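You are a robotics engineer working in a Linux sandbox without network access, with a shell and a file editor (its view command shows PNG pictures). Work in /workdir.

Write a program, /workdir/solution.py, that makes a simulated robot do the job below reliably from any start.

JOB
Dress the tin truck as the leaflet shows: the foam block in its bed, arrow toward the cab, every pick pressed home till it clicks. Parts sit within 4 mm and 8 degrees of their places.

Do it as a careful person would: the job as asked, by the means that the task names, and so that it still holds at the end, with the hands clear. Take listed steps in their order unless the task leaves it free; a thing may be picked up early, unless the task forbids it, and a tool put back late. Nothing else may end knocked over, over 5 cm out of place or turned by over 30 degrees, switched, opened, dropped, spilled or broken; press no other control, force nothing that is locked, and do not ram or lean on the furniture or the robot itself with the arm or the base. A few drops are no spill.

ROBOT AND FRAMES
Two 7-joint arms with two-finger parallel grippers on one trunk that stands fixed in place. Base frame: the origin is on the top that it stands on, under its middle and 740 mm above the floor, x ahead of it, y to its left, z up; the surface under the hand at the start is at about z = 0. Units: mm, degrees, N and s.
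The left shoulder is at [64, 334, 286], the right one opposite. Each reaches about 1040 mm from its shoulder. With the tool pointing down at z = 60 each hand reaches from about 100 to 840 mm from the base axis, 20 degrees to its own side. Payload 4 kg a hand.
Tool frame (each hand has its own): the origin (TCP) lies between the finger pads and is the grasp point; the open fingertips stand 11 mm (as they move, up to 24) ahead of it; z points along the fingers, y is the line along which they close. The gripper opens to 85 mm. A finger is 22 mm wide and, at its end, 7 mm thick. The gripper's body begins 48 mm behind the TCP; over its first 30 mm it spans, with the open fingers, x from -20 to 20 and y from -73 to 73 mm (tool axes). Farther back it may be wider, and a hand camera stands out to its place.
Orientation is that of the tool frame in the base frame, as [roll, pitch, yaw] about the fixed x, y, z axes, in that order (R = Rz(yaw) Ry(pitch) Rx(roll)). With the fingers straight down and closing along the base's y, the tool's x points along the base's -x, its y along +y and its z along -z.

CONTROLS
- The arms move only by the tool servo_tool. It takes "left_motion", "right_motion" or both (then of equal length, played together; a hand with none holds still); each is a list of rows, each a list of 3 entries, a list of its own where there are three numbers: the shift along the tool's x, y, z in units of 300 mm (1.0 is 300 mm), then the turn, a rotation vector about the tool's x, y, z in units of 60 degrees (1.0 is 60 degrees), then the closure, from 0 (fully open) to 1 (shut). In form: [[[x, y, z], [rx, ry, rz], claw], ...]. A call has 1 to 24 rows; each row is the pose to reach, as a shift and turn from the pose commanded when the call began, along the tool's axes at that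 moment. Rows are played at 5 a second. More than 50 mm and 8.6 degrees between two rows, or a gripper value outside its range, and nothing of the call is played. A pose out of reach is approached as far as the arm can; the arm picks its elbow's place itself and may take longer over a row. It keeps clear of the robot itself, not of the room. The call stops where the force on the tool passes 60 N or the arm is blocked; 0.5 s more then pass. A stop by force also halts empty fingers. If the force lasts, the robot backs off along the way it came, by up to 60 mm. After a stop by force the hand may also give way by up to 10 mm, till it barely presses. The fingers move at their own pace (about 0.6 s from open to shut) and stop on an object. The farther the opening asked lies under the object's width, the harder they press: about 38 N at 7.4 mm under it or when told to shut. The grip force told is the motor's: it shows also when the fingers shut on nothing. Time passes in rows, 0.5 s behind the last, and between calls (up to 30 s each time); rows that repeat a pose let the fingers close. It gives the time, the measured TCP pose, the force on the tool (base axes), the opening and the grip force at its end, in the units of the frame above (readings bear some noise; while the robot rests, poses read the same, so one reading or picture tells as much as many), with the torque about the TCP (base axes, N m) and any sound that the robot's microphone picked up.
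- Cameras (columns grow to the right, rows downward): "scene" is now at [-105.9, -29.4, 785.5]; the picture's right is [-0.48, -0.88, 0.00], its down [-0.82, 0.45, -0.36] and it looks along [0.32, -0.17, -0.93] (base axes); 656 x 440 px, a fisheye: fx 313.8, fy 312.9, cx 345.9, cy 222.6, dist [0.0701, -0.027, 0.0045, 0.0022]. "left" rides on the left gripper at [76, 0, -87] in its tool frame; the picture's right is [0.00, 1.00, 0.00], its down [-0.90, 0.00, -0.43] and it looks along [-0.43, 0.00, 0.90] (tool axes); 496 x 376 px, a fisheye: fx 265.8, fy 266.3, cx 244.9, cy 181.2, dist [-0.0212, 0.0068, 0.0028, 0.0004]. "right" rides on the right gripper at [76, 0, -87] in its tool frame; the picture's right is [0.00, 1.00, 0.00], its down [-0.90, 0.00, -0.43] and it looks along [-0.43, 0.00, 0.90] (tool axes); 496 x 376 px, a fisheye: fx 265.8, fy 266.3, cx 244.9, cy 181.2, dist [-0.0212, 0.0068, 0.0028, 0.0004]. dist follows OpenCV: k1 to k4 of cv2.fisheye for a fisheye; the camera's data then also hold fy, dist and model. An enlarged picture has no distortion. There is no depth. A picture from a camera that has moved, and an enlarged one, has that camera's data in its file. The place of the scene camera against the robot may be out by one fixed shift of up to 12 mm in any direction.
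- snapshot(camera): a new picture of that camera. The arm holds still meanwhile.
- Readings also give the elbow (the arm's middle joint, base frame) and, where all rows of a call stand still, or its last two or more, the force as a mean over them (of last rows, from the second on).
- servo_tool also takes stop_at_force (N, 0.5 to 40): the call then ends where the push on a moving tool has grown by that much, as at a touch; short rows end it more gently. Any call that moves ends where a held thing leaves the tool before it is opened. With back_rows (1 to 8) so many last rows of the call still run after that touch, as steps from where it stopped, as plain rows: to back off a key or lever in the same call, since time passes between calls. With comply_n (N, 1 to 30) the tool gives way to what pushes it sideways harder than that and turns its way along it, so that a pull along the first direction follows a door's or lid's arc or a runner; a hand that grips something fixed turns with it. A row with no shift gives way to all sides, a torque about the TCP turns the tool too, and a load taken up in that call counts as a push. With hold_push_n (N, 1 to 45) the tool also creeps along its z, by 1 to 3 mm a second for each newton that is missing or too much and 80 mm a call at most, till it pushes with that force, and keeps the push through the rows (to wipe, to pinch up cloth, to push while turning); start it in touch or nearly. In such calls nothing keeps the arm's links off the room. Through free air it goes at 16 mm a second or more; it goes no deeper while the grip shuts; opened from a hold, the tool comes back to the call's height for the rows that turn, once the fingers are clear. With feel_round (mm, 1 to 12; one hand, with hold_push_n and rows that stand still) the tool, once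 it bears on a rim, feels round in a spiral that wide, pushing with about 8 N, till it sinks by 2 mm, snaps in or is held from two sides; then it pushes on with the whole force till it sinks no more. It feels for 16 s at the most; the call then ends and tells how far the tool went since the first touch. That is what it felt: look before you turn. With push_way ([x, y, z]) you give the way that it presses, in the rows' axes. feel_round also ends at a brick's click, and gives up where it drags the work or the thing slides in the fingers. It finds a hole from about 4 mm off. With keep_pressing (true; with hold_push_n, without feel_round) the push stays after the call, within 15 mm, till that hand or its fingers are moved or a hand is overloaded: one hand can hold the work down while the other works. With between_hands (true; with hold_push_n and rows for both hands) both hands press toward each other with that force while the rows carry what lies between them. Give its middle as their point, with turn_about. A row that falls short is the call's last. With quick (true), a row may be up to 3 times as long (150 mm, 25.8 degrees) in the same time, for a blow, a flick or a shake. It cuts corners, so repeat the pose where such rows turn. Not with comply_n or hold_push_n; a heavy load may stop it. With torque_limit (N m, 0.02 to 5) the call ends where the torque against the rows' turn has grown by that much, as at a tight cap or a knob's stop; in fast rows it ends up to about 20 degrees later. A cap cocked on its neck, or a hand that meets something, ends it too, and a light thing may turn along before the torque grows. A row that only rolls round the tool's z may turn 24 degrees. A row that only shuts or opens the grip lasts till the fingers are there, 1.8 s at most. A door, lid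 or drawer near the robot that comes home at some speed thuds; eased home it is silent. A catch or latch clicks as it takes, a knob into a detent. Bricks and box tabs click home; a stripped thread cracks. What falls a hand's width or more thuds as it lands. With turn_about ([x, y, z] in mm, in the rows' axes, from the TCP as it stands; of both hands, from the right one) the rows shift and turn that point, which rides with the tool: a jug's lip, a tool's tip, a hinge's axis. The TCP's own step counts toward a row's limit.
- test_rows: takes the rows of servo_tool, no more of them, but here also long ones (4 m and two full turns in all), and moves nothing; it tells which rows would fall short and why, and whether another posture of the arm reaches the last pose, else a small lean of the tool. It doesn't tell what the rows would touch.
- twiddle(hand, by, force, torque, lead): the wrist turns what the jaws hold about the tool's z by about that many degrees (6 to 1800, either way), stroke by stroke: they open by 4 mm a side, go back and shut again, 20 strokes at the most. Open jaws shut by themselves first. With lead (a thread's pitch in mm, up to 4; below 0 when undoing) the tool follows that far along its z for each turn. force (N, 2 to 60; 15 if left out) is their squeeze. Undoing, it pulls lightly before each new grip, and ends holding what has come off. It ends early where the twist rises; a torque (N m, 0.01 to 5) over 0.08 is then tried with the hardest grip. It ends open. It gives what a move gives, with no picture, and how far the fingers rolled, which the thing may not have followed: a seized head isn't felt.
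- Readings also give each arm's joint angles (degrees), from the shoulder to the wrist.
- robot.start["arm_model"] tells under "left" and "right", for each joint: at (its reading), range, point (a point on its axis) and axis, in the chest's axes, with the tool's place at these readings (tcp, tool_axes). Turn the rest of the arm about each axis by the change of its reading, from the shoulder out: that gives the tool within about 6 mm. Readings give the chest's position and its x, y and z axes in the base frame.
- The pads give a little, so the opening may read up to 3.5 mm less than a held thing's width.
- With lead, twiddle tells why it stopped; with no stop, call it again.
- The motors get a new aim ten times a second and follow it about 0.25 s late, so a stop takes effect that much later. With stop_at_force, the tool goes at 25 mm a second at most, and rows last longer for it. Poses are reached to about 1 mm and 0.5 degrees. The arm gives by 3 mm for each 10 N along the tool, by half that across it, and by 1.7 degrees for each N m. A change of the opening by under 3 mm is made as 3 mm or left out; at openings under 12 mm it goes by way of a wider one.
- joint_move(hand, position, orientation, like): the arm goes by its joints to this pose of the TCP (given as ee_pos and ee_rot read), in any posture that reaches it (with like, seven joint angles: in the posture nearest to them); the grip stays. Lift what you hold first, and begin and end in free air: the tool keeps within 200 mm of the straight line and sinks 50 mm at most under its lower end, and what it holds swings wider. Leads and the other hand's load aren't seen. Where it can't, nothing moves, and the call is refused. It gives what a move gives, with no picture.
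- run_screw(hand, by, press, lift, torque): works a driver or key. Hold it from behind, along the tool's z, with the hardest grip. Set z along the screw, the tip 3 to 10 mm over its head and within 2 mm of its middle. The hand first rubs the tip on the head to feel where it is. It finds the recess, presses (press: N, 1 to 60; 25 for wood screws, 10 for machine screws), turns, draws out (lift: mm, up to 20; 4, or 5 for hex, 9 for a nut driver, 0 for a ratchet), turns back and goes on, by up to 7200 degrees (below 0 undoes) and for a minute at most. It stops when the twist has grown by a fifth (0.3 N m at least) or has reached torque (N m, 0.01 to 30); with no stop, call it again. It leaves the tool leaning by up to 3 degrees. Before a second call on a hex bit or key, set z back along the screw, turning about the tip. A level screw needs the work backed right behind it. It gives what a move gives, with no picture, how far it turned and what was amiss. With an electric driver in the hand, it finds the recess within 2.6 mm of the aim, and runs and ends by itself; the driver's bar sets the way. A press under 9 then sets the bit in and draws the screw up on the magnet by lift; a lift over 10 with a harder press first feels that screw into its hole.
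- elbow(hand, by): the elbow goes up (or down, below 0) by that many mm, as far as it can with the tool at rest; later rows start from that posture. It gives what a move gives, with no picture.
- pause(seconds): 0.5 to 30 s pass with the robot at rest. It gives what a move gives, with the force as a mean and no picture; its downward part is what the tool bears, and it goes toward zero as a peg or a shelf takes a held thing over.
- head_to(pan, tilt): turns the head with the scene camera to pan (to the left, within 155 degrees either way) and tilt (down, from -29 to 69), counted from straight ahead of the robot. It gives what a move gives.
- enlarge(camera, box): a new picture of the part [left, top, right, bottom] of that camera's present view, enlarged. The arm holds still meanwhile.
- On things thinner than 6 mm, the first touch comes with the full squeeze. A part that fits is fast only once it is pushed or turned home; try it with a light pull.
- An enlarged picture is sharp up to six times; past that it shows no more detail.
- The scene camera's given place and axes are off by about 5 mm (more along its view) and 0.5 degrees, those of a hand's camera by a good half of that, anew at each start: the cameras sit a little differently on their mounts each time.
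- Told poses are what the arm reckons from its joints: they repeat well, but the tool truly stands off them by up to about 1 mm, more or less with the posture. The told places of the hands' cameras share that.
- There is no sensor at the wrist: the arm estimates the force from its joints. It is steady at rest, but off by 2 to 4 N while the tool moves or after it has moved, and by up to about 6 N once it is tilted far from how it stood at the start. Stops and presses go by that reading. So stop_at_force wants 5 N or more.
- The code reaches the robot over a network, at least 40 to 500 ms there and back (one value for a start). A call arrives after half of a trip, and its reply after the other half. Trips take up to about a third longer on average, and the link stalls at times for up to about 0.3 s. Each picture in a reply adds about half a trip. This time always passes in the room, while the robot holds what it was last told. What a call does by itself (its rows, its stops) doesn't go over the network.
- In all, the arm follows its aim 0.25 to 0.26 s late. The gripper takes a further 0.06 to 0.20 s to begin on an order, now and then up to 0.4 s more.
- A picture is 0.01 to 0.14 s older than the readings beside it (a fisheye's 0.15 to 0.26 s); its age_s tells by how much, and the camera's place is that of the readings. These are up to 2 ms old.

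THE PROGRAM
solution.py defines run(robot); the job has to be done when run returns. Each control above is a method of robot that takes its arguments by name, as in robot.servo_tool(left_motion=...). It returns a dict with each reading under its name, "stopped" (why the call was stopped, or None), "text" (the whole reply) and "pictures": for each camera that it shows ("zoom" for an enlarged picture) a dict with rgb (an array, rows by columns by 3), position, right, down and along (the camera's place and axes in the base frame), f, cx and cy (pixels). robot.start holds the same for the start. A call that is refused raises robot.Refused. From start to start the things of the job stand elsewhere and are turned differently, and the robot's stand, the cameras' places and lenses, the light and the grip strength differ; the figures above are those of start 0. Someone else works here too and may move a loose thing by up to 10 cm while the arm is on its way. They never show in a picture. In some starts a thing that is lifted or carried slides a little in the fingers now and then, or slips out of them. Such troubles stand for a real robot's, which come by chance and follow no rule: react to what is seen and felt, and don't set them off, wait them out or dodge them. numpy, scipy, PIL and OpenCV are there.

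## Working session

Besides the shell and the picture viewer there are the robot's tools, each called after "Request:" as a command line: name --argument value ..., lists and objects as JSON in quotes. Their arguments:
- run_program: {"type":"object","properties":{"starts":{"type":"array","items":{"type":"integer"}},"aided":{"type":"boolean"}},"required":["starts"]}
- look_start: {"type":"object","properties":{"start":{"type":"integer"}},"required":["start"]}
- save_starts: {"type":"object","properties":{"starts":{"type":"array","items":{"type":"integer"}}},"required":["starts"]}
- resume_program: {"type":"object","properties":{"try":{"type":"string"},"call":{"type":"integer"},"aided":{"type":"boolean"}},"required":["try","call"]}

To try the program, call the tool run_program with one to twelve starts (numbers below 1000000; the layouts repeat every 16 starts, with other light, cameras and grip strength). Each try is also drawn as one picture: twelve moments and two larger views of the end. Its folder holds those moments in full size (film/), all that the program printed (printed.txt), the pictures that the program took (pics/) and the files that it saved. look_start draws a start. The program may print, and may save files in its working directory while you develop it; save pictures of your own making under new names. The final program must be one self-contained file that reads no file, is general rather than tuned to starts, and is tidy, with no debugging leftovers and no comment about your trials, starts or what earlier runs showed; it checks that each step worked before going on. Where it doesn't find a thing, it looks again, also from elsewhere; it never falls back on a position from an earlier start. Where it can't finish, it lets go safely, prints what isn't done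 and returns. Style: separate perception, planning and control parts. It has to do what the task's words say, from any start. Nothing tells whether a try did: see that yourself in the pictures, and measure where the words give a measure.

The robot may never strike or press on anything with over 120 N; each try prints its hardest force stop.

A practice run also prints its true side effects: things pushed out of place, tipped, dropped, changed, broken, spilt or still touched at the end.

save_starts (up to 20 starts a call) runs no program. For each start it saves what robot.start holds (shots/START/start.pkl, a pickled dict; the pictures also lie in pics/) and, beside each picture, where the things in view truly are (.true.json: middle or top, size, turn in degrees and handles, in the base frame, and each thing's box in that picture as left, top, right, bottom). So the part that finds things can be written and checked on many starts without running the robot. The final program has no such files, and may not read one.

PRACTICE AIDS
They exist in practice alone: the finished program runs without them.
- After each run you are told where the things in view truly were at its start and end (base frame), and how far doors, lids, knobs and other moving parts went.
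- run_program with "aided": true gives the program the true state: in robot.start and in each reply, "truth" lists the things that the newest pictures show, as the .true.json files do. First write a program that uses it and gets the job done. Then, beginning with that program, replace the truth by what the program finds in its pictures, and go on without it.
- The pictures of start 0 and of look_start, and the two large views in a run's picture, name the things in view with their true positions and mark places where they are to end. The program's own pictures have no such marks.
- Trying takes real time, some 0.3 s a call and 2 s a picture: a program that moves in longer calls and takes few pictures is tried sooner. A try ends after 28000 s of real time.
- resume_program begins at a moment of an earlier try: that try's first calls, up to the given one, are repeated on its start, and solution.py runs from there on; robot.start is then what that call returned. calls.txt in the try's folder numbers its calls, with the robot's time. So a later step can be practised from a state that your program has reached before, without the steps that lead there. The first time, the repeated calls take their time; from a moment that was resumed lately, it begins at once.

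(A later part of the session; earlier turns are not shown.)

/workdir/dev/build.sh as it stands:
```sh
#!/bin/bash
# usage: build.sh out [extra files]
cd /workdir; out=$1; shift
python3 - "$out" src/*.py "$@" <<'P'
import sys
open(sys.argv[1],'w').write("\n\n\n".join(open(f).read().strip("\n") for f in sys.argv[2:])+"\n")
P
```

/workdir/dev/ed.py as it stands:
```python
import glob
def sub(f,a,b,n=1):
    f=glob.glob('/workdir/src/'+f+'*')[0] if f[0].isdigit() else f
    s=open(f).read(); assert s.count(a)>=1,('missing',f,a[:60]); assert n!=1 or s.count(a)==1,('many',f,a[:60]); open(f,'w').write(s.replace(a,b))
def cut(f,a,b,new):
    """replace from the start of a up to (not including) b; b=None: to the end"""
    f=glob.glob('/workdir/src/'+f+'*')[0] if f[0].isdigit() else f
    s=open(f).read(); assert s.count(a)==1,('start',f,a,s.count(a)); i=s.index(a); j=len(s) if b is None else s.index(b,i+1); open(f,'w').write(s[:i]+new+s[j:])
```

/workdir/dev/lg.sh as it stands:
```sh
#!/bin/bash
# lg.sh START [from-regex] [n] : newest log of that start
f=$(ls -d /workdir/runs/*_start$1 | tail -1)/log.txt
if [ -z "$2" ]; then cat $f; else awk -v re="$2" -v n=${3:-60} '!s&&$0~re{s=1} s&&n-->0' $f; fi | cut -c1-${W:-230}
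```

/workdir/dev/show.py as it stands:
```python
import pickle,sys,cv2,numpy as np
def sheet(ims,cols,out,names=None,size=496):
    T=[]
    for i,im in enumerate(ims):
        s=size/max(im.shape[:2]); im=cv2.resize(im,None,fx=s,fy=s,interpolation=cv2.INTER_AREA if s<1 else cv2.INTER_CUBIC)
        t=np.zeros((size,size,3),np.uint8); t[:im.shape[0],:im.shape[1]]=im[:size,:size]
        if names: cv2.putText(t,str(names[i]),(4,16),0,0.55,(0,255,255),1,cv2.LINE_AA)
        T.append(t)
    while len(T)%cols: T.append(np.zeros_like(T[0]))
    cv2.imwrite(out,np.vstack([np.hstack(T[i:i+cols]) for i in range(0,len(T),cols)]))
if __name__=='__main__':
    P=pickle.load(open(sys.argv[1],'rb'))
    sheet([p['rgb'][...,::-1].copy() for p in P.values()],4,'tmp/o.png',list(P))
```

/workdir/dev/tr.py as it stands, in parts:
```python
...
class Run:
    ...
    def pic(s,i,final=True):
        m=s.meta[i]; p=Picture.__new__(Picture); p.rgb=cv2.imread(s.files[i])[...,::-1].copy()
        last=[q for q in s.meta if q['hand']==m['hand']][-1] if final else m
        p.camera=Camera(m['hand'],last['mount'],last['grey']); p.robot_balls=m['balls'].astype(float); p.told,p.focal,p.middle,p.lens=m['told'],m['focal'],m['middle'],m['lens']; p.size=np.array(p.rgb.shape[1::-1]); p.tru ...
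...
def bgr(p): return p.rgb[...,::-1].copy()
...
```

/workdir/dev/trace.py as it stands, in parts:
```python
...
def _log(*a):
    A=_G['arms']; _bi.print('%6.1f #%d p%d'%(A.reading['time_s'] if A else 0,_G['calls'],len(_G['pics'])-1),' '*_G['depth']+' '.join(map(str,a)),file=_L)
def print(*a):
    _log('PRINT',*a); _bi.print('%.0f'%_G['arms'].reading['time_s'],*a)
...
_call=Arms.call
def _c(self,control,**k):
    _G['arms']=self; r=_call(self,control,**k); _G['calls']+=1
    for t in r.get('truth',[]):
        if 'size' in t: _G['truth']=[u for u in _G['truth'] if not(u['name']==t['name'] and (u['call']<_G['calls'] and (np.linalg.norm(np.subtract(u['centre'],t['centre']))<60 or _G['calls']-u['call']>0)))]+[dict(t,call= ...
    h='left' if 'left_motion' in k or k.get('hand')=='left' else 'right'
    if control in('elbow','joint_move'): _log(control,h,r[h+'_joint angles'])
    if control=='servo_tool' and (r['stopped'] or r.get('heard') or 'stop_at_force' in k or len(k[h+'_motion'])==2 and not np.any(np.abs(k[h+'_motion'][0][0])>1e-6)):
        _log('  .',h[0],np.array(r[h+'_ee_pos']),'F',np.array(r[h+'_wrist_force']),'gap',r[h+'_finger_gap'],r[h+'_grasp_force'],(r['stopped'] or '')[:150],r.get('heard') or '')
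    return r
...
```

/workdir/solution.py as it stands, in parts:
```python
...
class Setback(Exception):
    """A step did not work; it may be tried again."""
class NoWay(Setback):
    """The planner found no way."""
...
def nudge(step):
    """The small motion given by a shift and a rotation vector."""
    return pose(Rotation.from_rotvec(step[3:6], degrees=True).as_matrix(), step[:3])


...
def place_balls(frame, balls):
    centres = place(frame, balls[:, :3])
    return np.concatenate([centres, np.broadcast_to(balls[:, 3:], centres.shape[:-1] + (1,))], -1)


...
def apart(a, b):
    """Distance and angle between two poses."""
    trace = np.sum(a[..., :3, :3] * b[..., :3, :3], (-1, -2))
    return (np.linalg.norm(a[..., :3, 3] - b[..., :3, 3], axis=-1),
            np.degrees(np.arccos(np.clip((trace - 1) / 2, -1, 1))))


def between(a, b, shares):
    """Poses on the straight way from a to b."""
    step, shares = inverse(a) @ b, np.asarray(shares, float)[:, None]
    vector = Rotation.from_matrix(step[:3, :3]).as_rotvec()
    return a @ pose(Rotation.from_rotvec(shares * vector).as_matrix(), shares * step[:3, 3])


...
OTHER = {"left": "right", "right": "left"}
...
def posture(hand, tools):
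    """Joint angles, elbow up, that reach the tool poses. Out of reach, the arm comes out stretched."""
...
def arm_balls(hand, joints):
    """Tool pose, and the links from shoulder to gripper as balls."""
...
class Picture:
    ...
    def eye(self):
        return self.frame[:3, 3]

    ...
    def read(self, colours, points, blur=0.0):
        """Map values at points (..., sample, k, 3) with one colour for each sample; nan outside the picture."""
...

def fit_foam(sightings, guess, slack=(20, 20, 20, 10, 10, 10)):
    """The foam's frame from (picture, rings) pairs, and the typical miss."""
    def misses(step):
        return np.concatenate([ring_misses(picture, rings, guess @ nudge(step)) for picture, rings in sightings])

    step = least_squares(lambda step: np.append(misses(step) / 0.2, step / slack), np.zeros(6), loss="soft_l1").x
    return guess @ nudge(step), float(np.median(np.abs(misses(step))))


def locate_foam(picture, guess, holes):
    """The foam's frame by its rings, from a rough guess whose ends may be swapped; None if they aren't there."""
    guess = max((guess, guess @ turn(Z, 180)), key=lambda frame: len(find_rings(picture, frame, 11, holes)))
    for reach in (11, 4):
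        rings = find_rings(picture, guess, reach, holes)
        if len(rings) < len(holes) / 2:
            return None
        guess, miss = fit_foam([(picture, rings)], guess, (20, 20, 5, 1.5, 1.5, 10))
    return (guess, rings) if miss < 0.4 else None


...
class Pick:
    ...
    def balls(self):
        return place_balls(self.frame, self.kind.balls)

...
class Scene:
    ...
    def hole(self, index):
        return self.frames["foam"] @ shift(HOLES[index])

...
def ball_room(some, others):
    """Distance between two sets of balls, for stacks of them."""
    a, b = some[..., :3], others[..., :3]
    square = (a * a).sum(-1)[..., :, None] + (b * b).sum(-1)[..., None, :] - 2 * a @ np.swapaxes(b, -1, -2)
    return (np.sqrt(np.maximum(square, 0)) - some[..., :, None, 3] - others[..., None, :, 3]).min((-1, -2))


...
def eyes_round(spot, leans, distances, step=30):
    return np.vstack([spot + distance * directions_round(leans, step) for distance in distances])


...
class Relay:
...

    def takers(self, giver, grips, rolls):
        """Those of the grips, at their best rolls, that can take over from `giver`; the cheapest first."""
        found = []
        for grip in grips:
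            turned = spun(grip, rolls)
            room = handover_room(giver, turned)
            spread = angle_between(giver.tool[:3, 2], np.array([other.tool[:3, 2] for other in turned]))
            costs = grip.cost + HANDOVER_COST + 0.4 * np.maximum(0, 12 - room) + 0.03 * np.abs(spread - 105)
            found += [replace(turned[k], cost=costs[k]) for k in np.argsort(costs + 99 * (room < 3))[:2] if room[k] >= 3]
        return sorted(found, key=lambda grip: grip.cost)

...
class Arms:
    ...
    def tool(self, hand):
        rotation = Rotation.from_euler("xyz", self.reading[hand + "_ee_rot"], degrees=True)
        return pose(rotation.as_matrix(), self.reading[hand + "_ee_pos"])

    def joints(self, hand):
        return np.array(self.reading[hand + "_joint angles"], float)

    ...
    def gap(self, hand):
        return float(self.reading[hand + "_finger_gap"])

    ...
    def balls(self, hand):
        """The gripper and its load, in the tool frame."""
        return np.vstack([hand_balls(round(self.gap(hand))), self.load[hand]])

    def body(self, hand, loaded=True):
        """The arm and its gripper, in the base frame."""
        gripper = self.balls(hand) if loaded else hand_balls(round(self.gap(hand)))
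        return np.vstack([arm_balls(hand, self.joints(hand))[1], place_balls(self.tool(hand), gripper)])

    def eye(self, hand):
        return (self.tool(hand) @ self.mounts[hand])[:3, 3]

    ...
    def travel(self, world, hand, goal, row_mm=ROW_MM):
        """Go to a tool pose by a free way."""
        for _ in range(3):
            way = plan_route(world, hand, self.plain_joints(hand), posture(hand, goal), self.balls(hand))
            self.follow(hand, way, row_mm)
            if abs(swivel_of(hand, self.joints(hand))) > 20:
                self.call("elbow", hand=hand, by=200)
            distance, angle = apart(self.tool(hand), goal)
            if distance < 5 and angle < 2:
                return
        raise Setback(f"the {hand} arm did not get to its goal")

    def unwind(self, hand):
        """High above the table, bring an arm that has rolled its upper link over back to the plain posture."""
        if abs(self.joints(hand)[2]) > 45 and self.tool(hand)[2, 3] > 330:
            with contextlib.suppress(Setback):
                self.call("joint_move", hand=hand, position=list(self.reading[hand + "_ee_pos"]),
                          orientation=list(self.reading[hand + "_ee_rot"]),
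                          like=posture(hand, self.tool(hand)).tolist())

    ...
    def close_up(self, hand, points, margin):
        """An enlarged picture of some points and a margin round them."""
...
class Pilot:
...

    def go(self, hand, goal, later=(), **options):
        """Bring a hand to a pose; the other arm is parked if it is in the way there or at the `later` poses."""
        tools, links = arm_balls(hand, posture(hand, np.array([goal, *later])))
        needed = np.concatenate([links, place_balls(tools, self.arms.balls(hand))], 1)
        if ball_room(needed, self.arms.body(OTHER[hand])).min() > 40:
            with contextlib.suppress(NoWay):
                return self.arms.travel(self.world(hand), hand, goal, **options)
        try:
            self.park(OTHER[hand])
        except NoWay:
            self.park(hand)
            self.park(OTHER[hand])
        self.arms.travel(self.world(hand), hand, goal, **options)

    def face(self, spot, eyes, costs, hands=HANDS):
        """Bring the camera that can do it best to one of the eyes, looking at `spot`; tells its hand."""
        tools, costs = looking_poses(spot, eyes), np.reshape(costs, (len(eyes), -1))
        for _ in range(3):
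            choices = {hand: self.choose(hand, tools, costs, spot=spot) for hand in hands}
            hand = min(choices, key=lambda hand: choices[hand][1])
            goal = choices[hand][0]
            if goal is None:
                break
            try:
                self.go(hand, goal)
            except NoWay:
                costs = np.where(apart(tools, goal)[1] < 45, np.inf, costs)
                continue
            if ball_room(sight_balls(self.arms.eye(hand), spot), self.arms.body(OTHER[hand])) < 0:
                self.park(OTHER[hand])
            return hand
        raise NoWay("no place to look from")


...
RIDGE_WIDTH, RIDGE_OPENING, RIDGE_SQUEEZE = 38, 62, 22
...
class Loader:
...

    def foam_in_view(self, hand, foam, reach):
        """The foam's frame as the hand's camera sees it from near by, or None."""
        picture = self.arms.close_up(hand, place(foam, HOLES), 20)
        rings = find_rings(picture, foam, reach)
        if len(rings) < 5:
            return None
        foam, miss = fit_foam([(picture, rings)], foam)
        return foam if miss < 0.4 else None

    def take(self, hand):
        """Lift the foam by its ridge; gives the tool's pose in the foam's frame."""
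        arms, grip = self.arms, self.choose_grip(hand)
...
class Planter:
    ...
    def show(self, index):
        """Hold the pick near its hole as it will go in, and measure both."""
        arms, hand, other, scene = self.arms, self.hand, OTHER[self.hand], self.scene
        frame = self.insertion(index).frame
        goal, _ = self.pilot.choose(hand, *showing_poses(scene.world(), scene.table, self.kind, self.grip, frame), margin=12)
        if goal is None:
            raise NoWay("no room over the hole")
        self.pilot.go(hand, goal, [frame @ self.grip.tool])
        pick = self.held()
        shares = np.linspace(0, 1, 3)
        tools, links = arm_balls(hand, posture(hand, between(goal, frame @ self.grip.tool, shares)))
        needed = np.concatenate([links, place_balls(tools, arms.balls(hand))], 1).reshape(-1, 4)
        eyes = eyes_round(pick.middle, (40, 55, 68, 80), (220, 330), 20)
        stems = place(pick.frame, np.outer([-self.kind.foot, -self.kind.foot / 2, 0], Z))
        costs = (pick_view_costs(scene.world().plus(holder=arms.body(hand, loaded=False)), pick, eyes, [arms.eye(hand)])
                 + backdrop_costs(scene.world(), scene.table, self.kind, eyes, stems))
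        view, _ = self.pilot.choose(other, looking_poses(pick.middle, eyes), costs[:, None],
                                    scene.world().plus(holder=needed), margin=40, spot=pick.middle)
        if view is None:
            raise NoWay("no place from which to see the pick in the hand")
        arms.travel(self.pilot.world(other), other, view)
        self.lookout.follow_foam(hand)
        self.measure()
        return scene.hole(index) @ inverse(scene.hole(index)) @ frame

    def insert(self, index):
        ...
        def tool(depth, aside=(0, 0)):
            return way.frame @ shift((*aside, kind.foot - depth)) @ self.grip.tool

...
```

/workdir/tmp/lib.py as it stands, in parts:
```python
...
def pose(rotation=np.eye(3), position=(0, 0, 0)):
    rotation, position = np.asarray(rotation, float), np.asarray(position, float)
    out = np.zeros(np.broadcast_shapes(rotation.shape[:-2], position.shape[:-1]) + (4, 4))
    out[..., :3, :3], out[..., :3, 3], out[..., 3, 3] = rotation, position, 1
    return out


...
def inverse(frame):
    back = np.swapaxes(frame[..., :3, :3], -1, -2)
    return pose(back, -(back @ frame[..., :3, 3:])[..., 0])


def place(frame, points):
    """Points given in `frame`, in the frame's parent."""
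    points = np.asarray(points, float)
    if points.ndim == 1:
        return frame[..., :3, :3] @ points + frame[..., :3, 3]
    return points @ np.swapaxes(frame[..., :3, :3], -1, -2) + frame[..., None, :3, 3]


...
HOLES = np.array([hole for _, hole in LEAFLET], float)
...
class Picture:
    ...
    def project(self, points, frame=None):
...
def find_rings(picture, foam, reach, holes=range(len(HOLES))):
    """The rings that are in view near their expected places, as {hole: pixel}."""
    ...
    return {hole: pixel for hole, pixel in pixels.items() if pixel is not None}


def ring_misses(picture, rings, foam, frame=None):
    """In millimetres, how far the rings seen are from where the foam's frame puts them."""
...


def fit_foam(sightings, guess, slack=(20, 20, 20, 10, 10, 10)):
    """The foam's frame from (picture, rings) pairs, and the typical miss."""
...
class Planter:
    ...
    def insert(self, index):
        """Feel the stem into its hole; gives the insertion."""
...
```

Request:
run_program --starts '[32,35,36,38]' --aided true

```text
start 32: the program ran to its end; ended at 274 s after 124 calls; force stops 0; side effects: none; picture: runs/015_start32/film.png
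truly, at the start (base frame, mm): bare tin truck middle [345.0, -143.0, 124.0], turned 90.0 degrees; floral foam block middle [522.0, -605.0, 56.0], turned 48.0 degrees; orange blossom pick middle [290.0, -412.0, 23.0], turned 167.0 degrees; orange blossom pick middle [502.0, 217.0, 23.0], turned -72.0 degrees; purple blossom pick middle [542.0, -373.0, 23.0], turned -157.0 degrees; purple blossom pick middle [594.0, -12.0, 23.0], turned 119.0 degrees; yellow blossom pick middle [467.0, -428.0, 23.0], turned -90.0 degrees; short red leaf pick middle [392.0, -406.0, 6.0], turned -165.0 degrees; short red leaf pick middle [438.0, 98.0, 6.0], turned 136.0 degrees; tall green leaf pick middle [192.0, -519.0, 6.0], turned -160.0 degrees; tall green leaf pick middle [611.0, -435.0, 6.0], turned -166.0 degrees; pink pumpkin pick middle [208.0, -698.0, 27.0], turned -115.0 degrees; cream pumpkin pick middle [591.0, 67.0, 26.0], turned -93.0 degrees; black sign pick middle [266.0, -591.0, 69.0], turned 98.0 degrees; bare truck rear wheels middle [345.0, -285.0, 40.0], turned to -0.0 degrees (shut 0.0, open 360.0); bare truck front wheels middle [345.0, -10.0, 40.0], turned to -0.0 degrees (shut 0.0, open 360.0)
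truly, at the end (base frame, mm): bare tin truck middle [345.0, -143.0, 124.0], turned 90.0 degrees; floral foam block middle [519.0, -603.0, 56.0], turned 48.0 degrees; orange blossom pick middle [290.0, -412.0, 23.0], turned 167.0 degrees; orange blossom pick middle [502.0, 217.0, 23.0], turned -72.0 degrees; purple blossom pick middle [542.0, -373.0, 23.0], turned -157.0 degrees; purple blossom pick middle [594.0, -12.0, 23.0], turned 119.0 degrees; yellow blossom pick middle [467.0, -428.0, 23.0], turned -90.0 degrees; short red leaf pick middle [392.0, -406.0, 6.0], turned -165.0 degrees; short red leaf pick middle [438.0, 98.0, 6.0], turned 136.0 degrees; tall green leaf pick middle [192.0, -519.0, 6.0], turned -160.0 degrees; tall green leaf pick middle [611.0, -435.0, 6.0], turned -166.0 degrees; pink pumpkin pick middle [208.0, -698.0, 27.0], turned -115.0 degrees; cream pumpkin pick middle [591.0, 67.0, 26.0], turned -93.0 degrees; black sign pick middle [266.0, -591.0, 69.0], turned 98.0 degrees; square pick rack middle [303.0, -586.0, 17.0], turned 98.0 degrees; truck leaflet middle [46.0, -640.0, 133.0], turned 90.0 degrees
truly, parts that move: bare truck rear wheels turns from 0 (shut) to 360 (open) degrees: -0 at the start, -0 to -0 on the way, -0 at the end; bare truck front wheels turns from 0 (shut) to 360 (open) degrees: -0 at the start, -0 to -0 on the way, -0 at the end
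146 setback: the foam has slipped
186 setback: the foam has slipped
227 setback: the foam has slipped
269 setback: the foam has slipped
home 0 t 274 cpu 29 mem 353 pics 45

start 35: the program ran to its end; ended at 188 s after 103 calls; force stops 0; side effects: none; picture: runs/015_start35/film.png
truly, at the start (base frame, mm): bare tin truck middle [245.0, -143.0, 124.0], turned 90.0 degrees; floral foam block middle [454.0, -539.0, 56.0], turned -112.0 degrees; orange blossom pick middle [408.0, -316.0, 34.0], turned 11.0 degrees; orange blossom pick middle [481.0, 26.0, 23.0], turned -99.0 degrees; purple blossom pick middle [119.0, -694.0, 23.0], turned 133.0 degrees; purple blossom pick middle [226.0, 145.0, 23.0], turned -23.0 degrees; yellow blossom pick middle [471.0, -262.0, 32.0], turned -130.0 degrees; short red leaf pick middle [120.0, -568.0, 6.0], turned -44.0 degrees; short red leaf pick middle [500.0, -129.0, 6.0], turned -18.0 degrees; tall green leaf pick middle [385.0, -387.0, 6.0], turned -127.0 degrees; tall green leaf pick middle [281.0, -380.0, 6.0], turned -149.0 degrees; pink pumpkin pick middle [122.0, -485.0, 27.0], turned 137.0 degrees; cream pumpkin pick middle [501.0, -320.0, 26.0], turned -133.0 degrees; black sign pick middle [197.0, -550.0, 69.0], turned 90.0 degrees; bare truck rear wheels middle [245.0, -285.0, 40.0], turned to -0.0 degrees (shut 0.0, open 360.0); long pick rack middle [410.0, -100.0, 17.0], turned 90.0 degrees
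truly, at the end (base frame, mm): bare tin truck middle [245.0, -143.0, 124.0], turned 90.0 degrees; floral foam block middle [454.0, -539.0, 56.0], turned -112.0 degrees; orange blossom pick middle [408.0, -316.0, 34.0], turned 11.0 degrees; orange blossom pick middle [481.0, 26.0, 23.0], turned -99.0 degrees; purple blossom pick middle [119.0, -694.0, 23.0], turned 133.0 degrees; purple blossom pick middle [226.0, 145.0, 23.0], turned -23.0 degrees; yellow blossom pick middle [471.0, -262.0, 32.0], turned -130.0 degrees; short red leaf pick middle [120.0, -568.0, 6.0], turned -44.0 degrees; short red leaf pick middle [500.0, -129.0, 6.0], turned -18.0 degrees; tall green leaf pick middle [385.0, -387.0, 6.0], turned -127.0 degrees; tall green leaf pick middle [281.0, -380.0, 6.0], turned -149.0 degrees; pink pumpkin pick middle [122.0, -485.0, 27.0], turned 137.0 degrees; cream pumpkin pick middle [501.0, -320.0, 26.0], turned -133.0 degrees; black sign pick middle [197.0, -550.0, 69.0], turned 90.0 degrees; square pick rack middle [235.0, -550.0, 17.0], turned 90.0 degrees
truly, parts that move: bare truck rear wheels turns from 0 (shut) to 360 (open) degrees: -0 at the start, -0 to -0 on the way, -0 at the end; bare truck front wheels turns from 0 (shut) to 360 (open) degrees: -0 at the start, -0 to -0 on the way, -0 at the end
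94 setback: the left arm did not get to its goal
184 setback: the left arm did not get to its goal
home 0 t 188 cpu 42 mem 363 pics 52

start 36: the program ran to its end; ended at 214 s after 121 calls; force stops 0; side effects: none; picture: runs/015_start36/film.png
truly, at the start (base frame, mm): bare tin truck middle [295.0, -143.0, 124.0], turned 90.0 degrees; floral foam block middle [426.0, -489.0, 56.0], turned 85.0 degrees; orange blossom pick middle [543.0, -27.0, 23.0], turned -84.0 degrees; orange blossom pick middle [560.0, -129.0, 23.0], turned -139.0 degrees; purple blossom pick middle [150.0, -561.0, 23.0], turned -118.0 degrees; purple blossom pick middle [317.0, 153.0, 23.0], turned 80.0 degrees; yellow blossom pick middle [555.0, -254.0, 23.0], turned 42.0 degrees; short red leaf pick middle [416.0, -656.0, 6.0], turned 28.0 degrees; short red leaf pick middle [471.0, 179.0, 6.0], turned -83.0 degrees; tall green leaf pick middle [206.0, -686.0, 6.0], turned -96.0 degrees; tall green leaf pick middle [431.0, -329.0, 6.0], turned 88.0 degrees; pink pumpkin pick middle [258.0, -721.0, 27.0], turned 101.0 degrees; cream pumpkin pick middle [551.0, -391.0, 26.0], turned 122.0 degrees; black sign pick middle [247.0, -550.0, 69.0], turned 90.0 degrees; square pick rack middle [285.0, -550.0, 17.0], turned 90.0 degrees; bare truck front wheels middle [295.0, -10.0, 40.0], turned to -0.0 degrees (shut 0.0, open 360.0)
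truly, at the end (base frame, mm): bare tin truck middle [295.0, -143.0, 124.0], turned 90.0 degrees; floral foam block middle [423.0, -490.0, 56.0], turned 85.0 degrees; orange blossom pick middle [543.0, -27.0, 23.0], turned -84.0 degrees; orange blossom pick middle [560.0, -129.0, 23.0], turned -139.0 degrees; purple blossom pick middle [150.0, -561.0, 23.0], turned -118.0 degrees; purple blossom pick middle [317.0, 153.0, 23.0], turned 80.0 degrees; yellow blossom pick middle [555.0, -254.0, 23.0], turned 42.0 degrees; short red leaf pick middle [416.0, -656.0, 6.0], turned 28.0 degrees; short red leaf pick middle [471.0, 179.0, 6.0], turned -83.0 degrees; tall green leaf pick middle [206.0, -686.0, 6.0], turned -96.0 degrees; tall green leaf pick middle [431.0, -329.0, 6.0], turned 88.0 degrees; pink pumpkin pick middle [258.0, -721.0, 27.0], turned 101.0 degrees; cream pumpkin pick middle [551.0, -391.0, 26.0], turned 122.0 degrees; black sign pick middle [247.0, -550.0, 69.0], turned 90.0 degrees; square pick rack middle [285.0, -550.0, 17.0], turned 90.0 degrees
truly, parts that move: bare truck front wheels turns from 0 (shut) to 360 (open) degrees: -0 at the start, -0 to -0 on the way, -0 at the end; bare truck rear wheels turns from 0 (shut) to 360 (open) degrees: -0 at the start, -0 to -0 on the way, -0 at the end
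113 setback: the foam has slipped
144 setback: the foam has slipped
175 setback: the foam has slipped
207 setback: the foam has slipped
home 0 t 214 cpu 30 mem 353 pics 46

start 38: the program ran to its end; ended at 290 s after 139 calls; force stops 0; side effects: none; picture: runs/015_start38/film.png
truly, at the start (base frame, mm): bare tin truck middle [345.0, -102.0, 124.0], turned 91.0 degrees; floral foam block middle [529.0, -514.0, 56.0], turned -67.0 degrees; orange blossom pick middle [509.0, -359.0, 23.0], turned -70.0 degrees; orange blossom pick middle [584.0, -104.0, 23.0], turned 88.0 degrees; purple blossom pick middle [222.0, -550.0, 23.0], turned 179.0 degrees; purple blossom pick middle [586.0, -247.0, 23.0], turned 56.0 degrees; yellow blossom pick middle [492.0, -202.0, 41.0], turned 89.0 degrees; short red leaf pick middle [239.0, -676.0, 6.0], turned 34.0 degrees; short red leaf pick middle [520.0, 241.0, 6.0], turned -39.0 degrees; tall green leaf pick middle [404.0, -643.0, 6.0], turned -14.0 degrees; tall green leaf pick middle [245.0, -423.0, 6.0], turned -48.0 degrees; pink pumpkin pick middle [380.0, -366.0, 27.0], turned -171.0 degrees; cream pumpkin pick middle [607.0, 1.0, 26.0], turned 132.0 degrees; black sign pick middle [308.0, -510.0, 69.0], turned 91.0 degrees; long pick rack middle [494.0, -89.0, 17.0], turned 89.0 degrees; bare truck front wheels middle [342.0, 31.0, 40.0], turned to -0.0 degrees (shut 0.0, open 360.0)
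truly, at the end (base frame, mm): bare tin truck middle [345.0, -102.0, 124.0], turned 91.0 degrees; floral foam block middle [529.0, -513.0, 56.0], turned -68.0 degrees; orange blossom pick middle [509.0, -359.0, 23.0], turned -70.0 degrees; orange blossom pick middle [584.0, -104.0, 23.0], turned 88.0 degrees; purple blossom pick middle [222.0, -550.0, 23.0], turned 179.0 degrees; purple blossom pick middle [586.0, -247.0, 23.0], turned 56.0 degrees; yellow blossom pick middle [492.0, -202.0, 41.0], turned 89.0 degrees; short red leaf pick middle [239.0, -676.0, 6.0], turned 34.0 degrees; short red leaf pick middle [520.0, 241.0, 6.0], turned -39.0 degrees; tall green leaf pick middle [404.0, -643.0, 6.0], turned -14.0 degrees; tall green leaf pick middle [245.0, -423.0, 6.0], turned -48.0 degrees; pink pumpkin pick middle [380.0, -366.0, 27.0], turned -171.0 degrees; cream pumpkin pick middle [607.0, 1.0, 26.0], turned 132.0 degrees; black sign pick middle [308.0, -510.0, 69.0], turned 91.0 degrees; square pick rack middle [345.0, -510.0, 17.0], turned 91.0 degrees; truck leaflet middle [38.0, -626.0, 133.0], turned 90.0 degrees
truly, parts that move: bare truck front wheels turns from 0 (shut) to 360 (open) degrees: -0 at the start, -0 to -0 on the way, -0 at the end; bare truck rear wheels turns from 0 (shut) to 360 (open) degrees: -0 at the start, -0 to -0 on the way, -0 at the end
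158 setback: the foam has slipped
200 setback: the foam has slipped
243 setback: the foam has slipped
287 setback: the foam has slipped
home 0 t 289 cpu 30 mem 361 pics 49
```

```bash
cd /workdir; W=200 dev/lg.sh 32 load_foam 28; W=200 dev/lg.sh 35 . 16;  export OMP_NUM_THREADS=1; cat > tmp/a.py <<'E'
import sys,time; sys.path.insert(0,'dev')
from tr import *
R=Run(32); sheet([bgr(R.pic(i)) for i in range(27,31)],4,'tmp/o.png',list(range(27,31)),size=380)
E
python3 tmp/a.py
```

```text
 100.5 #44 p24 load_foam
 100.5 #44 p24  look_at_bed right
 112.8 #49 p26   = fit_truck ([[ 342.8 -143.     0. ] z[  0   0 100] x[ -1 100   0]],0.12) 
 112.8 #49 p26  look_at_foam (right)
 116.6 #51 p27  = look_at_foam (right) 
 116.6 #51 p27  take right
 119.2 #52 p27     . r [ 491.8 -654.1  234.9] F [-1.   1.1  0.3] gap 61.9 0.1  
 120.7 #54 p28   = foam_in_view [[ 520.7 -603.7    0.2] z[  0   0 100] x[67 74  0]] 
 125.3 #56 p28     . r [ 520.3 -603.7  111.5] F [-1.5  0.6  0.2] gap 61.9 0.1  
 127.7 #57 p28     . r [ 520.5 -603.6  112.8] F [-0.7  0.3  0.2] gap 25.7 12.4  
 129.6 #58 p28  = take [[ -0.2   0.3 111.3] z[   0    0 -100] x[100   0   0]] 
 129.6 #58 p28  lower right [[ -0.2   0.3 111.3] z[   0    0 -100] x[100   0   0]]
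 133.9 #59 p28   measure_grip right [[ -0.2   0.3 111.3] z[   0    0 -100] x[100   0   0]]
 133.9 #60 p29   !! measure_grip the foam has slipped
 133.9 #60 p29  !! lower the foam has slipped
 142.7 #62 p29    . r [ 519.8 -603.6  112.7] F [-0.8  0.   1.2] gap 25.2 12.0 stopped in row 2 (right hand): the force on the tool changed by as much as was asked; the commanded pose now lies on the r
 144.4 #63 p29    . r [ 519.8 -603.6  112.6] F [-0.5  0.   1. ] gap 61.9 0.1  
 145.9 #64 p29 !! load_foam the foam has slipped
 145.9 #64 p29 PRINT setback: the foam has slipped
 145.9 #64 p29 load_foam
 145.9 #64 p29  look_at_bed right
 152.4 #68 p31   = fit_truck ([[ 342.9 -142.9    0. ] z[  0   0 100] x[ -1 100   0]],0.13) 
 152.4 #68 p31  look_at_foam (right)
 156.4 #70 p32  = look_at_foam (right) 
 156.4 #70 p32  take right
 159.0 #72 p33   = foam_in_view [[ 519.  -603.8    0.5] z[  0   0 100] x[67 74  0]] 
 163.8 #74 p33     . r [ 519.1 -604.2  112.3] F [-1.   1.   0.9] gap 61.9 0.1  
 166.2 #75 p33     . r [ 518.9 -604.1  114. ] F [0.2 0.6 2.8] gap 25.7 12.4  
   0.0 #0 p-1 look_round
   0.0 #0 p-1  survey
  17.4 #12 p5   elbow right [-40.0, 20.8, 35.2, 65.9, -0.3, 97.0, -91.5]
  35.5 #31 p17   elbow right [64.3, -22.3, -12.0, 104.8, 1.7, 87.2, -30.4]
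  35.5 #33 p19  = survey () cpu5
  35.5 #33 p19  calibrate (right,left)
  35.5 #33 p19   look_at_foam (right,left)
  45.0 #35 p20   = look_at_foam (right) 
  67.7 #45 p24   = calibrate ([[ 454.8 -537.2    0.6] z[  0   0 100] x[-38 -93   0]],0.21) 
  67.7 #45 p24  = calibrate right 
  67.7 #45 p24  search (orange blossom,orange blossom,purple blossom,purple blossom,yellow blossom,cream pumpkin,pink pumpkin,red leaf,red leaf,green leaf,green leaf,sign) ()
  67.7 #45 p24   = find (<red leaf [ 505. -128.    1.] ax[-31 -95  -5] s0.74 sp3.7 err[ 4.8  1.  -4.8] dt1(t92) dyaw1>,<purple blossom [ 123. -697.   22.] ax[ 66 -71 -25] s0.73 sp6.0 err[ 4.1 -3.3 -0.
  67.7 #45 p24   look_aslant [ 236. -550.   90.] [-1. -0.  0.]
  67.7 #45 p24    park right
  94.0 #49 p24   !! look_aslant the left arm did not get to its goal
  94.0 #49 p24  !! search the left arm did not get to its goal
```

View /workdir/tmp/o.png

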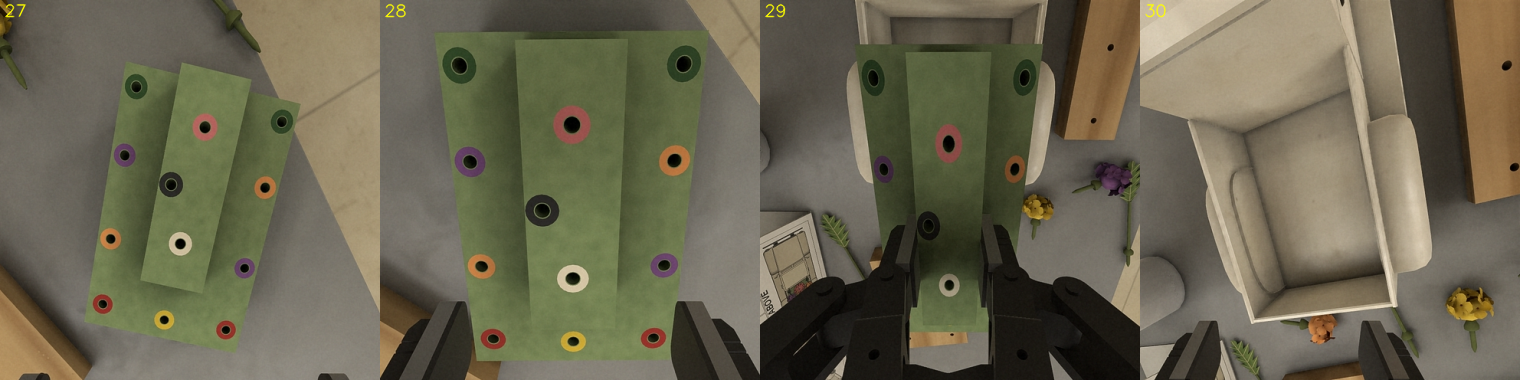

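```bash
cd /workdir && export OMP_NUM_THREADS=1; cat > tmp/a.py <<'E'
import sys,time; sys.path.insert(0,'dev')
from tr import *
R=Run(32); p=R.pic(29); grip=pose(np.diag([1,-1,-1.]),(-.2,.3,111.3)); F=p.tools['right']@inverse(grip)
print(p.size,p.focal,p.middle,p.project(place(F,HOLES)))
for reach in (12,4):
  r=find_rings(p,F,reach); print(r); f,m=fit_foam([(p,r)],F); print(m,(inverse(F)@f)[:3,3],ring_misses(p,r,f))
R=Run(35)
for S in R.states: print(S['at'],S['joints'])
E
python3 tmp/a.py; sed -n 44,52p runs/015_start35/calls.txt | cut -c1-420;  W=1200 dev/lg.sh 35 'find' 1
```

```text
[496 496] [358.7 358.7] [247.5 246. ] [[377.5 220.6]
 [138.8 338.2]
 [357.6 338.5]
 [119.4 220.3]
 [248.  416.4]
 [248.3 373.1]
 [248.8 186.4]
 [340.6 413.5]
 [155.4 413.2]
 [397.8 100.1]
 [ 99.7  99.7]
 [208.  294.7]]
{}
44 67.7 s servo_tool
45 67.8 s enlarge
46 88.5 s servo_tool
47 92.5 s servo_tool
48 93.2 s servo_tool
49 94.0 s servo_tool
50 97.2 s servo_tool
51 97.2 s snapshot
52 97.3 s enlarge
  67.7 #45 p24   = find (<red leaf [ 505. -128.    1.] ax[-31 -95  -5] s0.74 sp3.7 err[ 4.8  1.  -4.8] dt1(t92) dyaw1>,<purple blossom [ 123. -697.   22.] ax[ 66 -71 -25] s0.73 sp6.0 err[ 4.1 -3.3 -0.6] dt15(t90)>,<pink pumpkin [ 117. -491.   23.] ax[75 64 14] s0.72 sp4.2 err[ 0.2 -1.4 -3. ] dt-2(t84)>,<yellow blossom [ 474. -258.   31.] ax[ 25  71 -65] s0.70 sp4.4 err[ 2.8  4.  -0.9] dt-4(t135)>,<cream pumpkin [ 507. -314.   26.] ax[-69 -72  -8] s0.70 sp3.6 err[ 1.4  1.4 -0.2] dt-2(t96)>,<green leaf [ 386. -387.    6.] ax[-79  61  -1] s0.67 sp4.7 err[ 0.9 -0.3 -0.2] dt-0(t91) dyaw-1>,<purple blossom [225. 145.  16.] ax[-93  36   3] s0.67 sp4.4 err[-1.4 -0.4 -6.8] dt-2(t90)>,<red leaf [ 120. -570.    3.] ax[-70 -72  -3] s0.66 sp4.5 err[ 0.3 -1.9 -3.4] dt-0(t92) dyaw1>,<orange blossom [488.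  30.  17.] ax[17 98  0] s0.56 sp4.6 err[ 7.1  4.4 -6.4] dt0(t90)>,<orange blossom [ 402. -313.   39.] ax[63 20 75] s0.49 sp18.4 err[-6.4  2.8  5.3] dt29(t12)>,<green leaf [ 281. -379.    5.] ax[-52  86  -3] s0.49 sp3.7 err[-104.     8.    -1.4] dt1(t91) dyaw-19>) cpu13Traceback (most recent call last):
  File "/workdir/tmp/a.py", line 6, in <module>
    r=find_rings(p,F,reach); print(r); f,m=fit_foam([(p,r)],F); print(m,(inverse(F)@f)[:3,3],ring_misses(p,r,f))
                                           ~~~~~~~~^^^^^^^^^^^
  File "/workdir/tmp/lib.py", line 756, in fit_foam
    step = least_squares(lambda step: np.append(misses(step) / 0.2, step / slack), np.zeros(6), loss="soft_l1").x
           ~~~~~~~~~~~~~^^^^^^^^^^^^^^^^^^^^^^^^^^^^^^^^^^^^^^^^^^^^^^^^^^^^^^^^^^^^^^^^^^^^^^^^^^^^^^^^^^^^^^^
    return func(*args, **kwargs)
    vector_fun = VectorFunction(
        fun_wrapped,
    ...<6 lines>...
        workers=workers
    )
    self._update_fun()
    ~~~~~~~~~~~~~~~~^^
    self.f = self.fun_wrapped(xp_copy(self.x))
             ~~~~~~~~~~~~~~~~^^^^^^^^^^^^^^^^^
    return np.atleast_1d(self.fun(x))
                         ~~~~~~~~^^^
    return self.f(x, *self.args, **self.kwargs)
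           ~~~~~~^^^^^^^^^^^^^^^^^^^^^^^^^^^^^^
  File "/workdir/tmp/lib.py", line 756, in <lambda>
    step = least_squares(lambda step: np.append(misses(step) / 0.2, step / slack), np.zeros(6), loss="soft_l1").x
                                                ~~~~~~^^^^^^
  File "/workdir/tmp/lib.py", line 754, in misses
    return np.concatenate([ring_misses(picture, rings, guess @ nudge(step)) for picture, rings in sightings])
                           ~~~~~~~~~~~^^^^^^^^^^^^^^^^^^^^^^^^^^^^^^^^^^^^^
  File "/workdir/tmp/lib.py", line 747, in ring_misses
    miss = picture.project(holes, frame) - np.array(list(rings.values()))
           ~~~~~~~~~~~~~~~~~~~~~~~~~~~~~~^~~~~~~~~~~~~~~~~~~~~~~~~~~~~~~~
ValueError: operands could not be broadcast together with shapes (0,2) (0,) 
```

```bash
cd /workdir && export OMP_NUM_THREADS=1; cat > tmp/e.py <<'E'
import sys; sys.path.insert(0,'dev')
from ed import *
cut('42','def fit_foam','def locate_foam','''def fit_foam(sightings, guess, slack=(20, 20, 20, 10, 10, 10), shape=np.eye(4)):
    """The foam's frame from (picture, rings) pairs, and the typical miss; `shape` is how a grip squashes it."""
    def misses(step):
        foam = guess @ nudge(step) @ shape
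        return np.concatenate([ring_misses(picture, rings, foam) for picture, rings in sightings])

    step = least_squares(lambda step: np.append(misses(step) / 0.2, step / slack), np.zeros(6), loss="soft_l1").x
    return guess @ nudge(step), float(np.median(np.abs(misses(step))))


''')
cut('72','    def foam_in_view','    def take','''    def foam_in_view(self, hand, foam, reach):
        """The foam's frame as the hand's camera sees it from near by, or None."""
        shape = np.diag([1, min(1, self.arms.gap(hand) / RIDGE_WIDTH), 1, 1])
        picture = self.arms.close_up(hand, place(foam @ shape, HOLES), 20)
        rings = find_rings(picture, foam @ shape, reach)
        if len(rings) < 4:
            return None
        foam, miss = fit_foam([(picture, rings)], foam, (20, 20, 5, 2, 10, 5), shape)
        return foam if miss < 0.8 else None

''')
sub('60','raise Setback(f"the {hand} arm did not get to its goal")','raise NoWay(f"the {hand} arm did not get to its goal")')
sub('62','''            hand = min(choices, key=lambda hand: choices[hand][1])
            goal = choices[hand][0]
            if goal is None:
                break
''','''            choices = [(cost + 7 * self.crowds(hand, goal[None]), hand, goal)
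                       for hand, (goal, cost) in choices.items() if goal is not None]
            if not choices:
                break
            _, hand, goal = min(choices, key=lambda choice: choice[0])
''')
cut('62','    def go(self','            with contextlib','''    def sweep(self, hand, tools):
        """The arm, the gripper and its load at some tool poses, as balls."""
        links = arm_balls(hand, posture(hand, tools))[1]
        return np.concatenate([links, place_balls(tools, self.arms.balls(hand))], 1).reshape(-1, 4)

    def crowds(self, hand, tools):
        return ball_room(self.sweep(hand, tools), self.arms.body(OTHER[hand])) < 40

    def go(self, hand, goal, later=(), **options):
        """Bring a hand to a pose; the other arm is parked if it is in the way there or at the `later` poses."""
        if not self.crowds(hand, np.array([goal, *later])):
''')
cut('74','        shares = np.linspace(0, 1, 3)','        eyes = eyes_round(pick.middle, (40','''        needed = self.pilot.sweep(hand, between(goal, frame @ self.grip.tool, (0, 0.5, 1)))
''')
sub('74','        return scene.hole(index) @ inverse(scene.hole(index)) @ frame\n','')
sub('dev/trace.py',"_G['arms']=self; r=_call(self,control,**k); _G['calls']+=1","""_G['arms']=self; h='left' if 'left_motion' in k or k.get('hand')=='left' else 'right'; j0,t0,T0=self.joints(h),self.reading['time_s'],self.tool(h); r=_call(self,control,**k); _G['calls']+=1
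    if control=='servo_tool' and not r['stopped']:
        rows=k[h+'_motion']; d,a=apart(self.tool(h),T0@nudge(np.append(np.multiply(rows[-1][0],300),np.multiply(rows[-1][1],60))))
        if r['time_s']-t0>0.5*len(rows)+3 and 'stop_at_force' not in k: _log('  slow',h[0],len(rows),'%.0fs'%(r['time_s']-t0),j0.round(),self.joints(h).round())
        if d>5 or a>2: _log('  short',h[0],'%.0f %.0f'%(d,a),self.joints(h).round(),r['text'][:300].replace('\\n',' '))""")
E
python3 tmp/e.py; cat > tmp/a.py <<'E'
import sys,time; sys.path.insert(0,'dev')
from tr import *
for n in (32,36,38):
  R=Run(n)
  for i in range(len(R.meta)):
    p=R.pic(i)
    if p.lens is None and abs(p.focal[0]-358)<40 and 200<p.tools['right'][2,3]<290 and i>26:
      grip=pose(np.diag([1,-1,-1.]),(-.2,.3,111.3)); F=p.tools['right']@inverse(grip)
      for s in (.64,.66,.68):
        sh=np.diag([1,s,1,1]); r=find_rings(p,F@sh,12)
        if r: f,m=fit_foam([(p,r)],F,(20,20,5,2,10,5),sh); print(n,i,s,list(r),'%.2f'%m,(inverse(F)@f)[:3,3],Rotation.from_matrix((inverse(F)@f)[:3,:3]).as_rotvec(degrees=True))
      break
E
python3 tmp/a.py; dev/build.sh solution.py dev/trace.py
```

```text
32 29 0.64 [0, 3, 5, 6, 9, 10, 11] 0.27 [ 0.7  0.4 -0.4] [-0.1 -0.6  0.1]
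32 29 0.66 [0, 3, 5, 6, 9, 10, 11] 0.15 [ 0.3  0.4 -0.6] [-0.1 -0.4  0.2]
32 29 0.68 [0, 3, 5, 6, 9, 10, 11] 0.19 [-0.9  0.5 -1.4] [-0.   0.1  0.2]
36 30 0.64 [0, 3, 5, 6, 9, 10, 11] 0.34 [ 1.9  0.6 -1.3] [-0.3 -0.4  0.1]
36 30 0.66 [0, 3, 5, 6, 9, 10, 11] 0.23 [ 1.7  0.6 -1.4] [-0.3 -0.4  0.1]
36 30 0.68 [0, 3, 5, 6, 9, 10, 11] 0.05 [ 0.7  0.8 -2. ] [-0.2  0.1  0.1]
```

```bash
cd /workdir && export OMP_NUM_THREADS=1; cat > tmp/e.py <<'E'
import sys; sys.path.insert(0,'dev')
from ed import *
cut('42','def fit_foam','def locate_foam','''def squashed(foam, width):
    """The foam's frame while a grip squashes it to a share of its width."""
    return foam @ np.diag([1, width, 1, 1])


def fit_foam(picture, rings, guess, slack=(20, 20, 20, 10, 10, 10), width=1.0):
    """The foam's frame from its rings, and the typical miss. A `width` under 1 is fitted too."""
    def misses(step):
        return ring_misses(picture, rings, squashed(guess @ nudge(step), width + step[6] * (width < 1)))

    slack = np.append(slack, 0.05)
    step = least_squares(lambda step: np.append(misses(step) / 0.2, step / slack), np.zeros(7), loss="soft_l1").x
    return guess @ nudge(step), float(np.median(np.abs(misses(step))))


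''')
for f in ('42','70','72'): sub(f,'fit_foam([(picture, rings)], ','fit_foam(picture, rings, ',0)
sub('72','shape = np.diag([1, min(1, self.arms.gap(hand) / RIDGE_WIDTH), 1, 1])','width = min(1.0, self.arms.gap(hand) / RIDGE_WIDTH)')
sub('72','foam @ shape','squashed(foam, width)',0)
sub('72','5), shape)','5), width)')
E
python3 tmp/e.py; dev/build.sh solution.py dev/trace.py; python3 -c "import ast;ast.parse(open('solution.py').read())"
```

```text
(no output)
```

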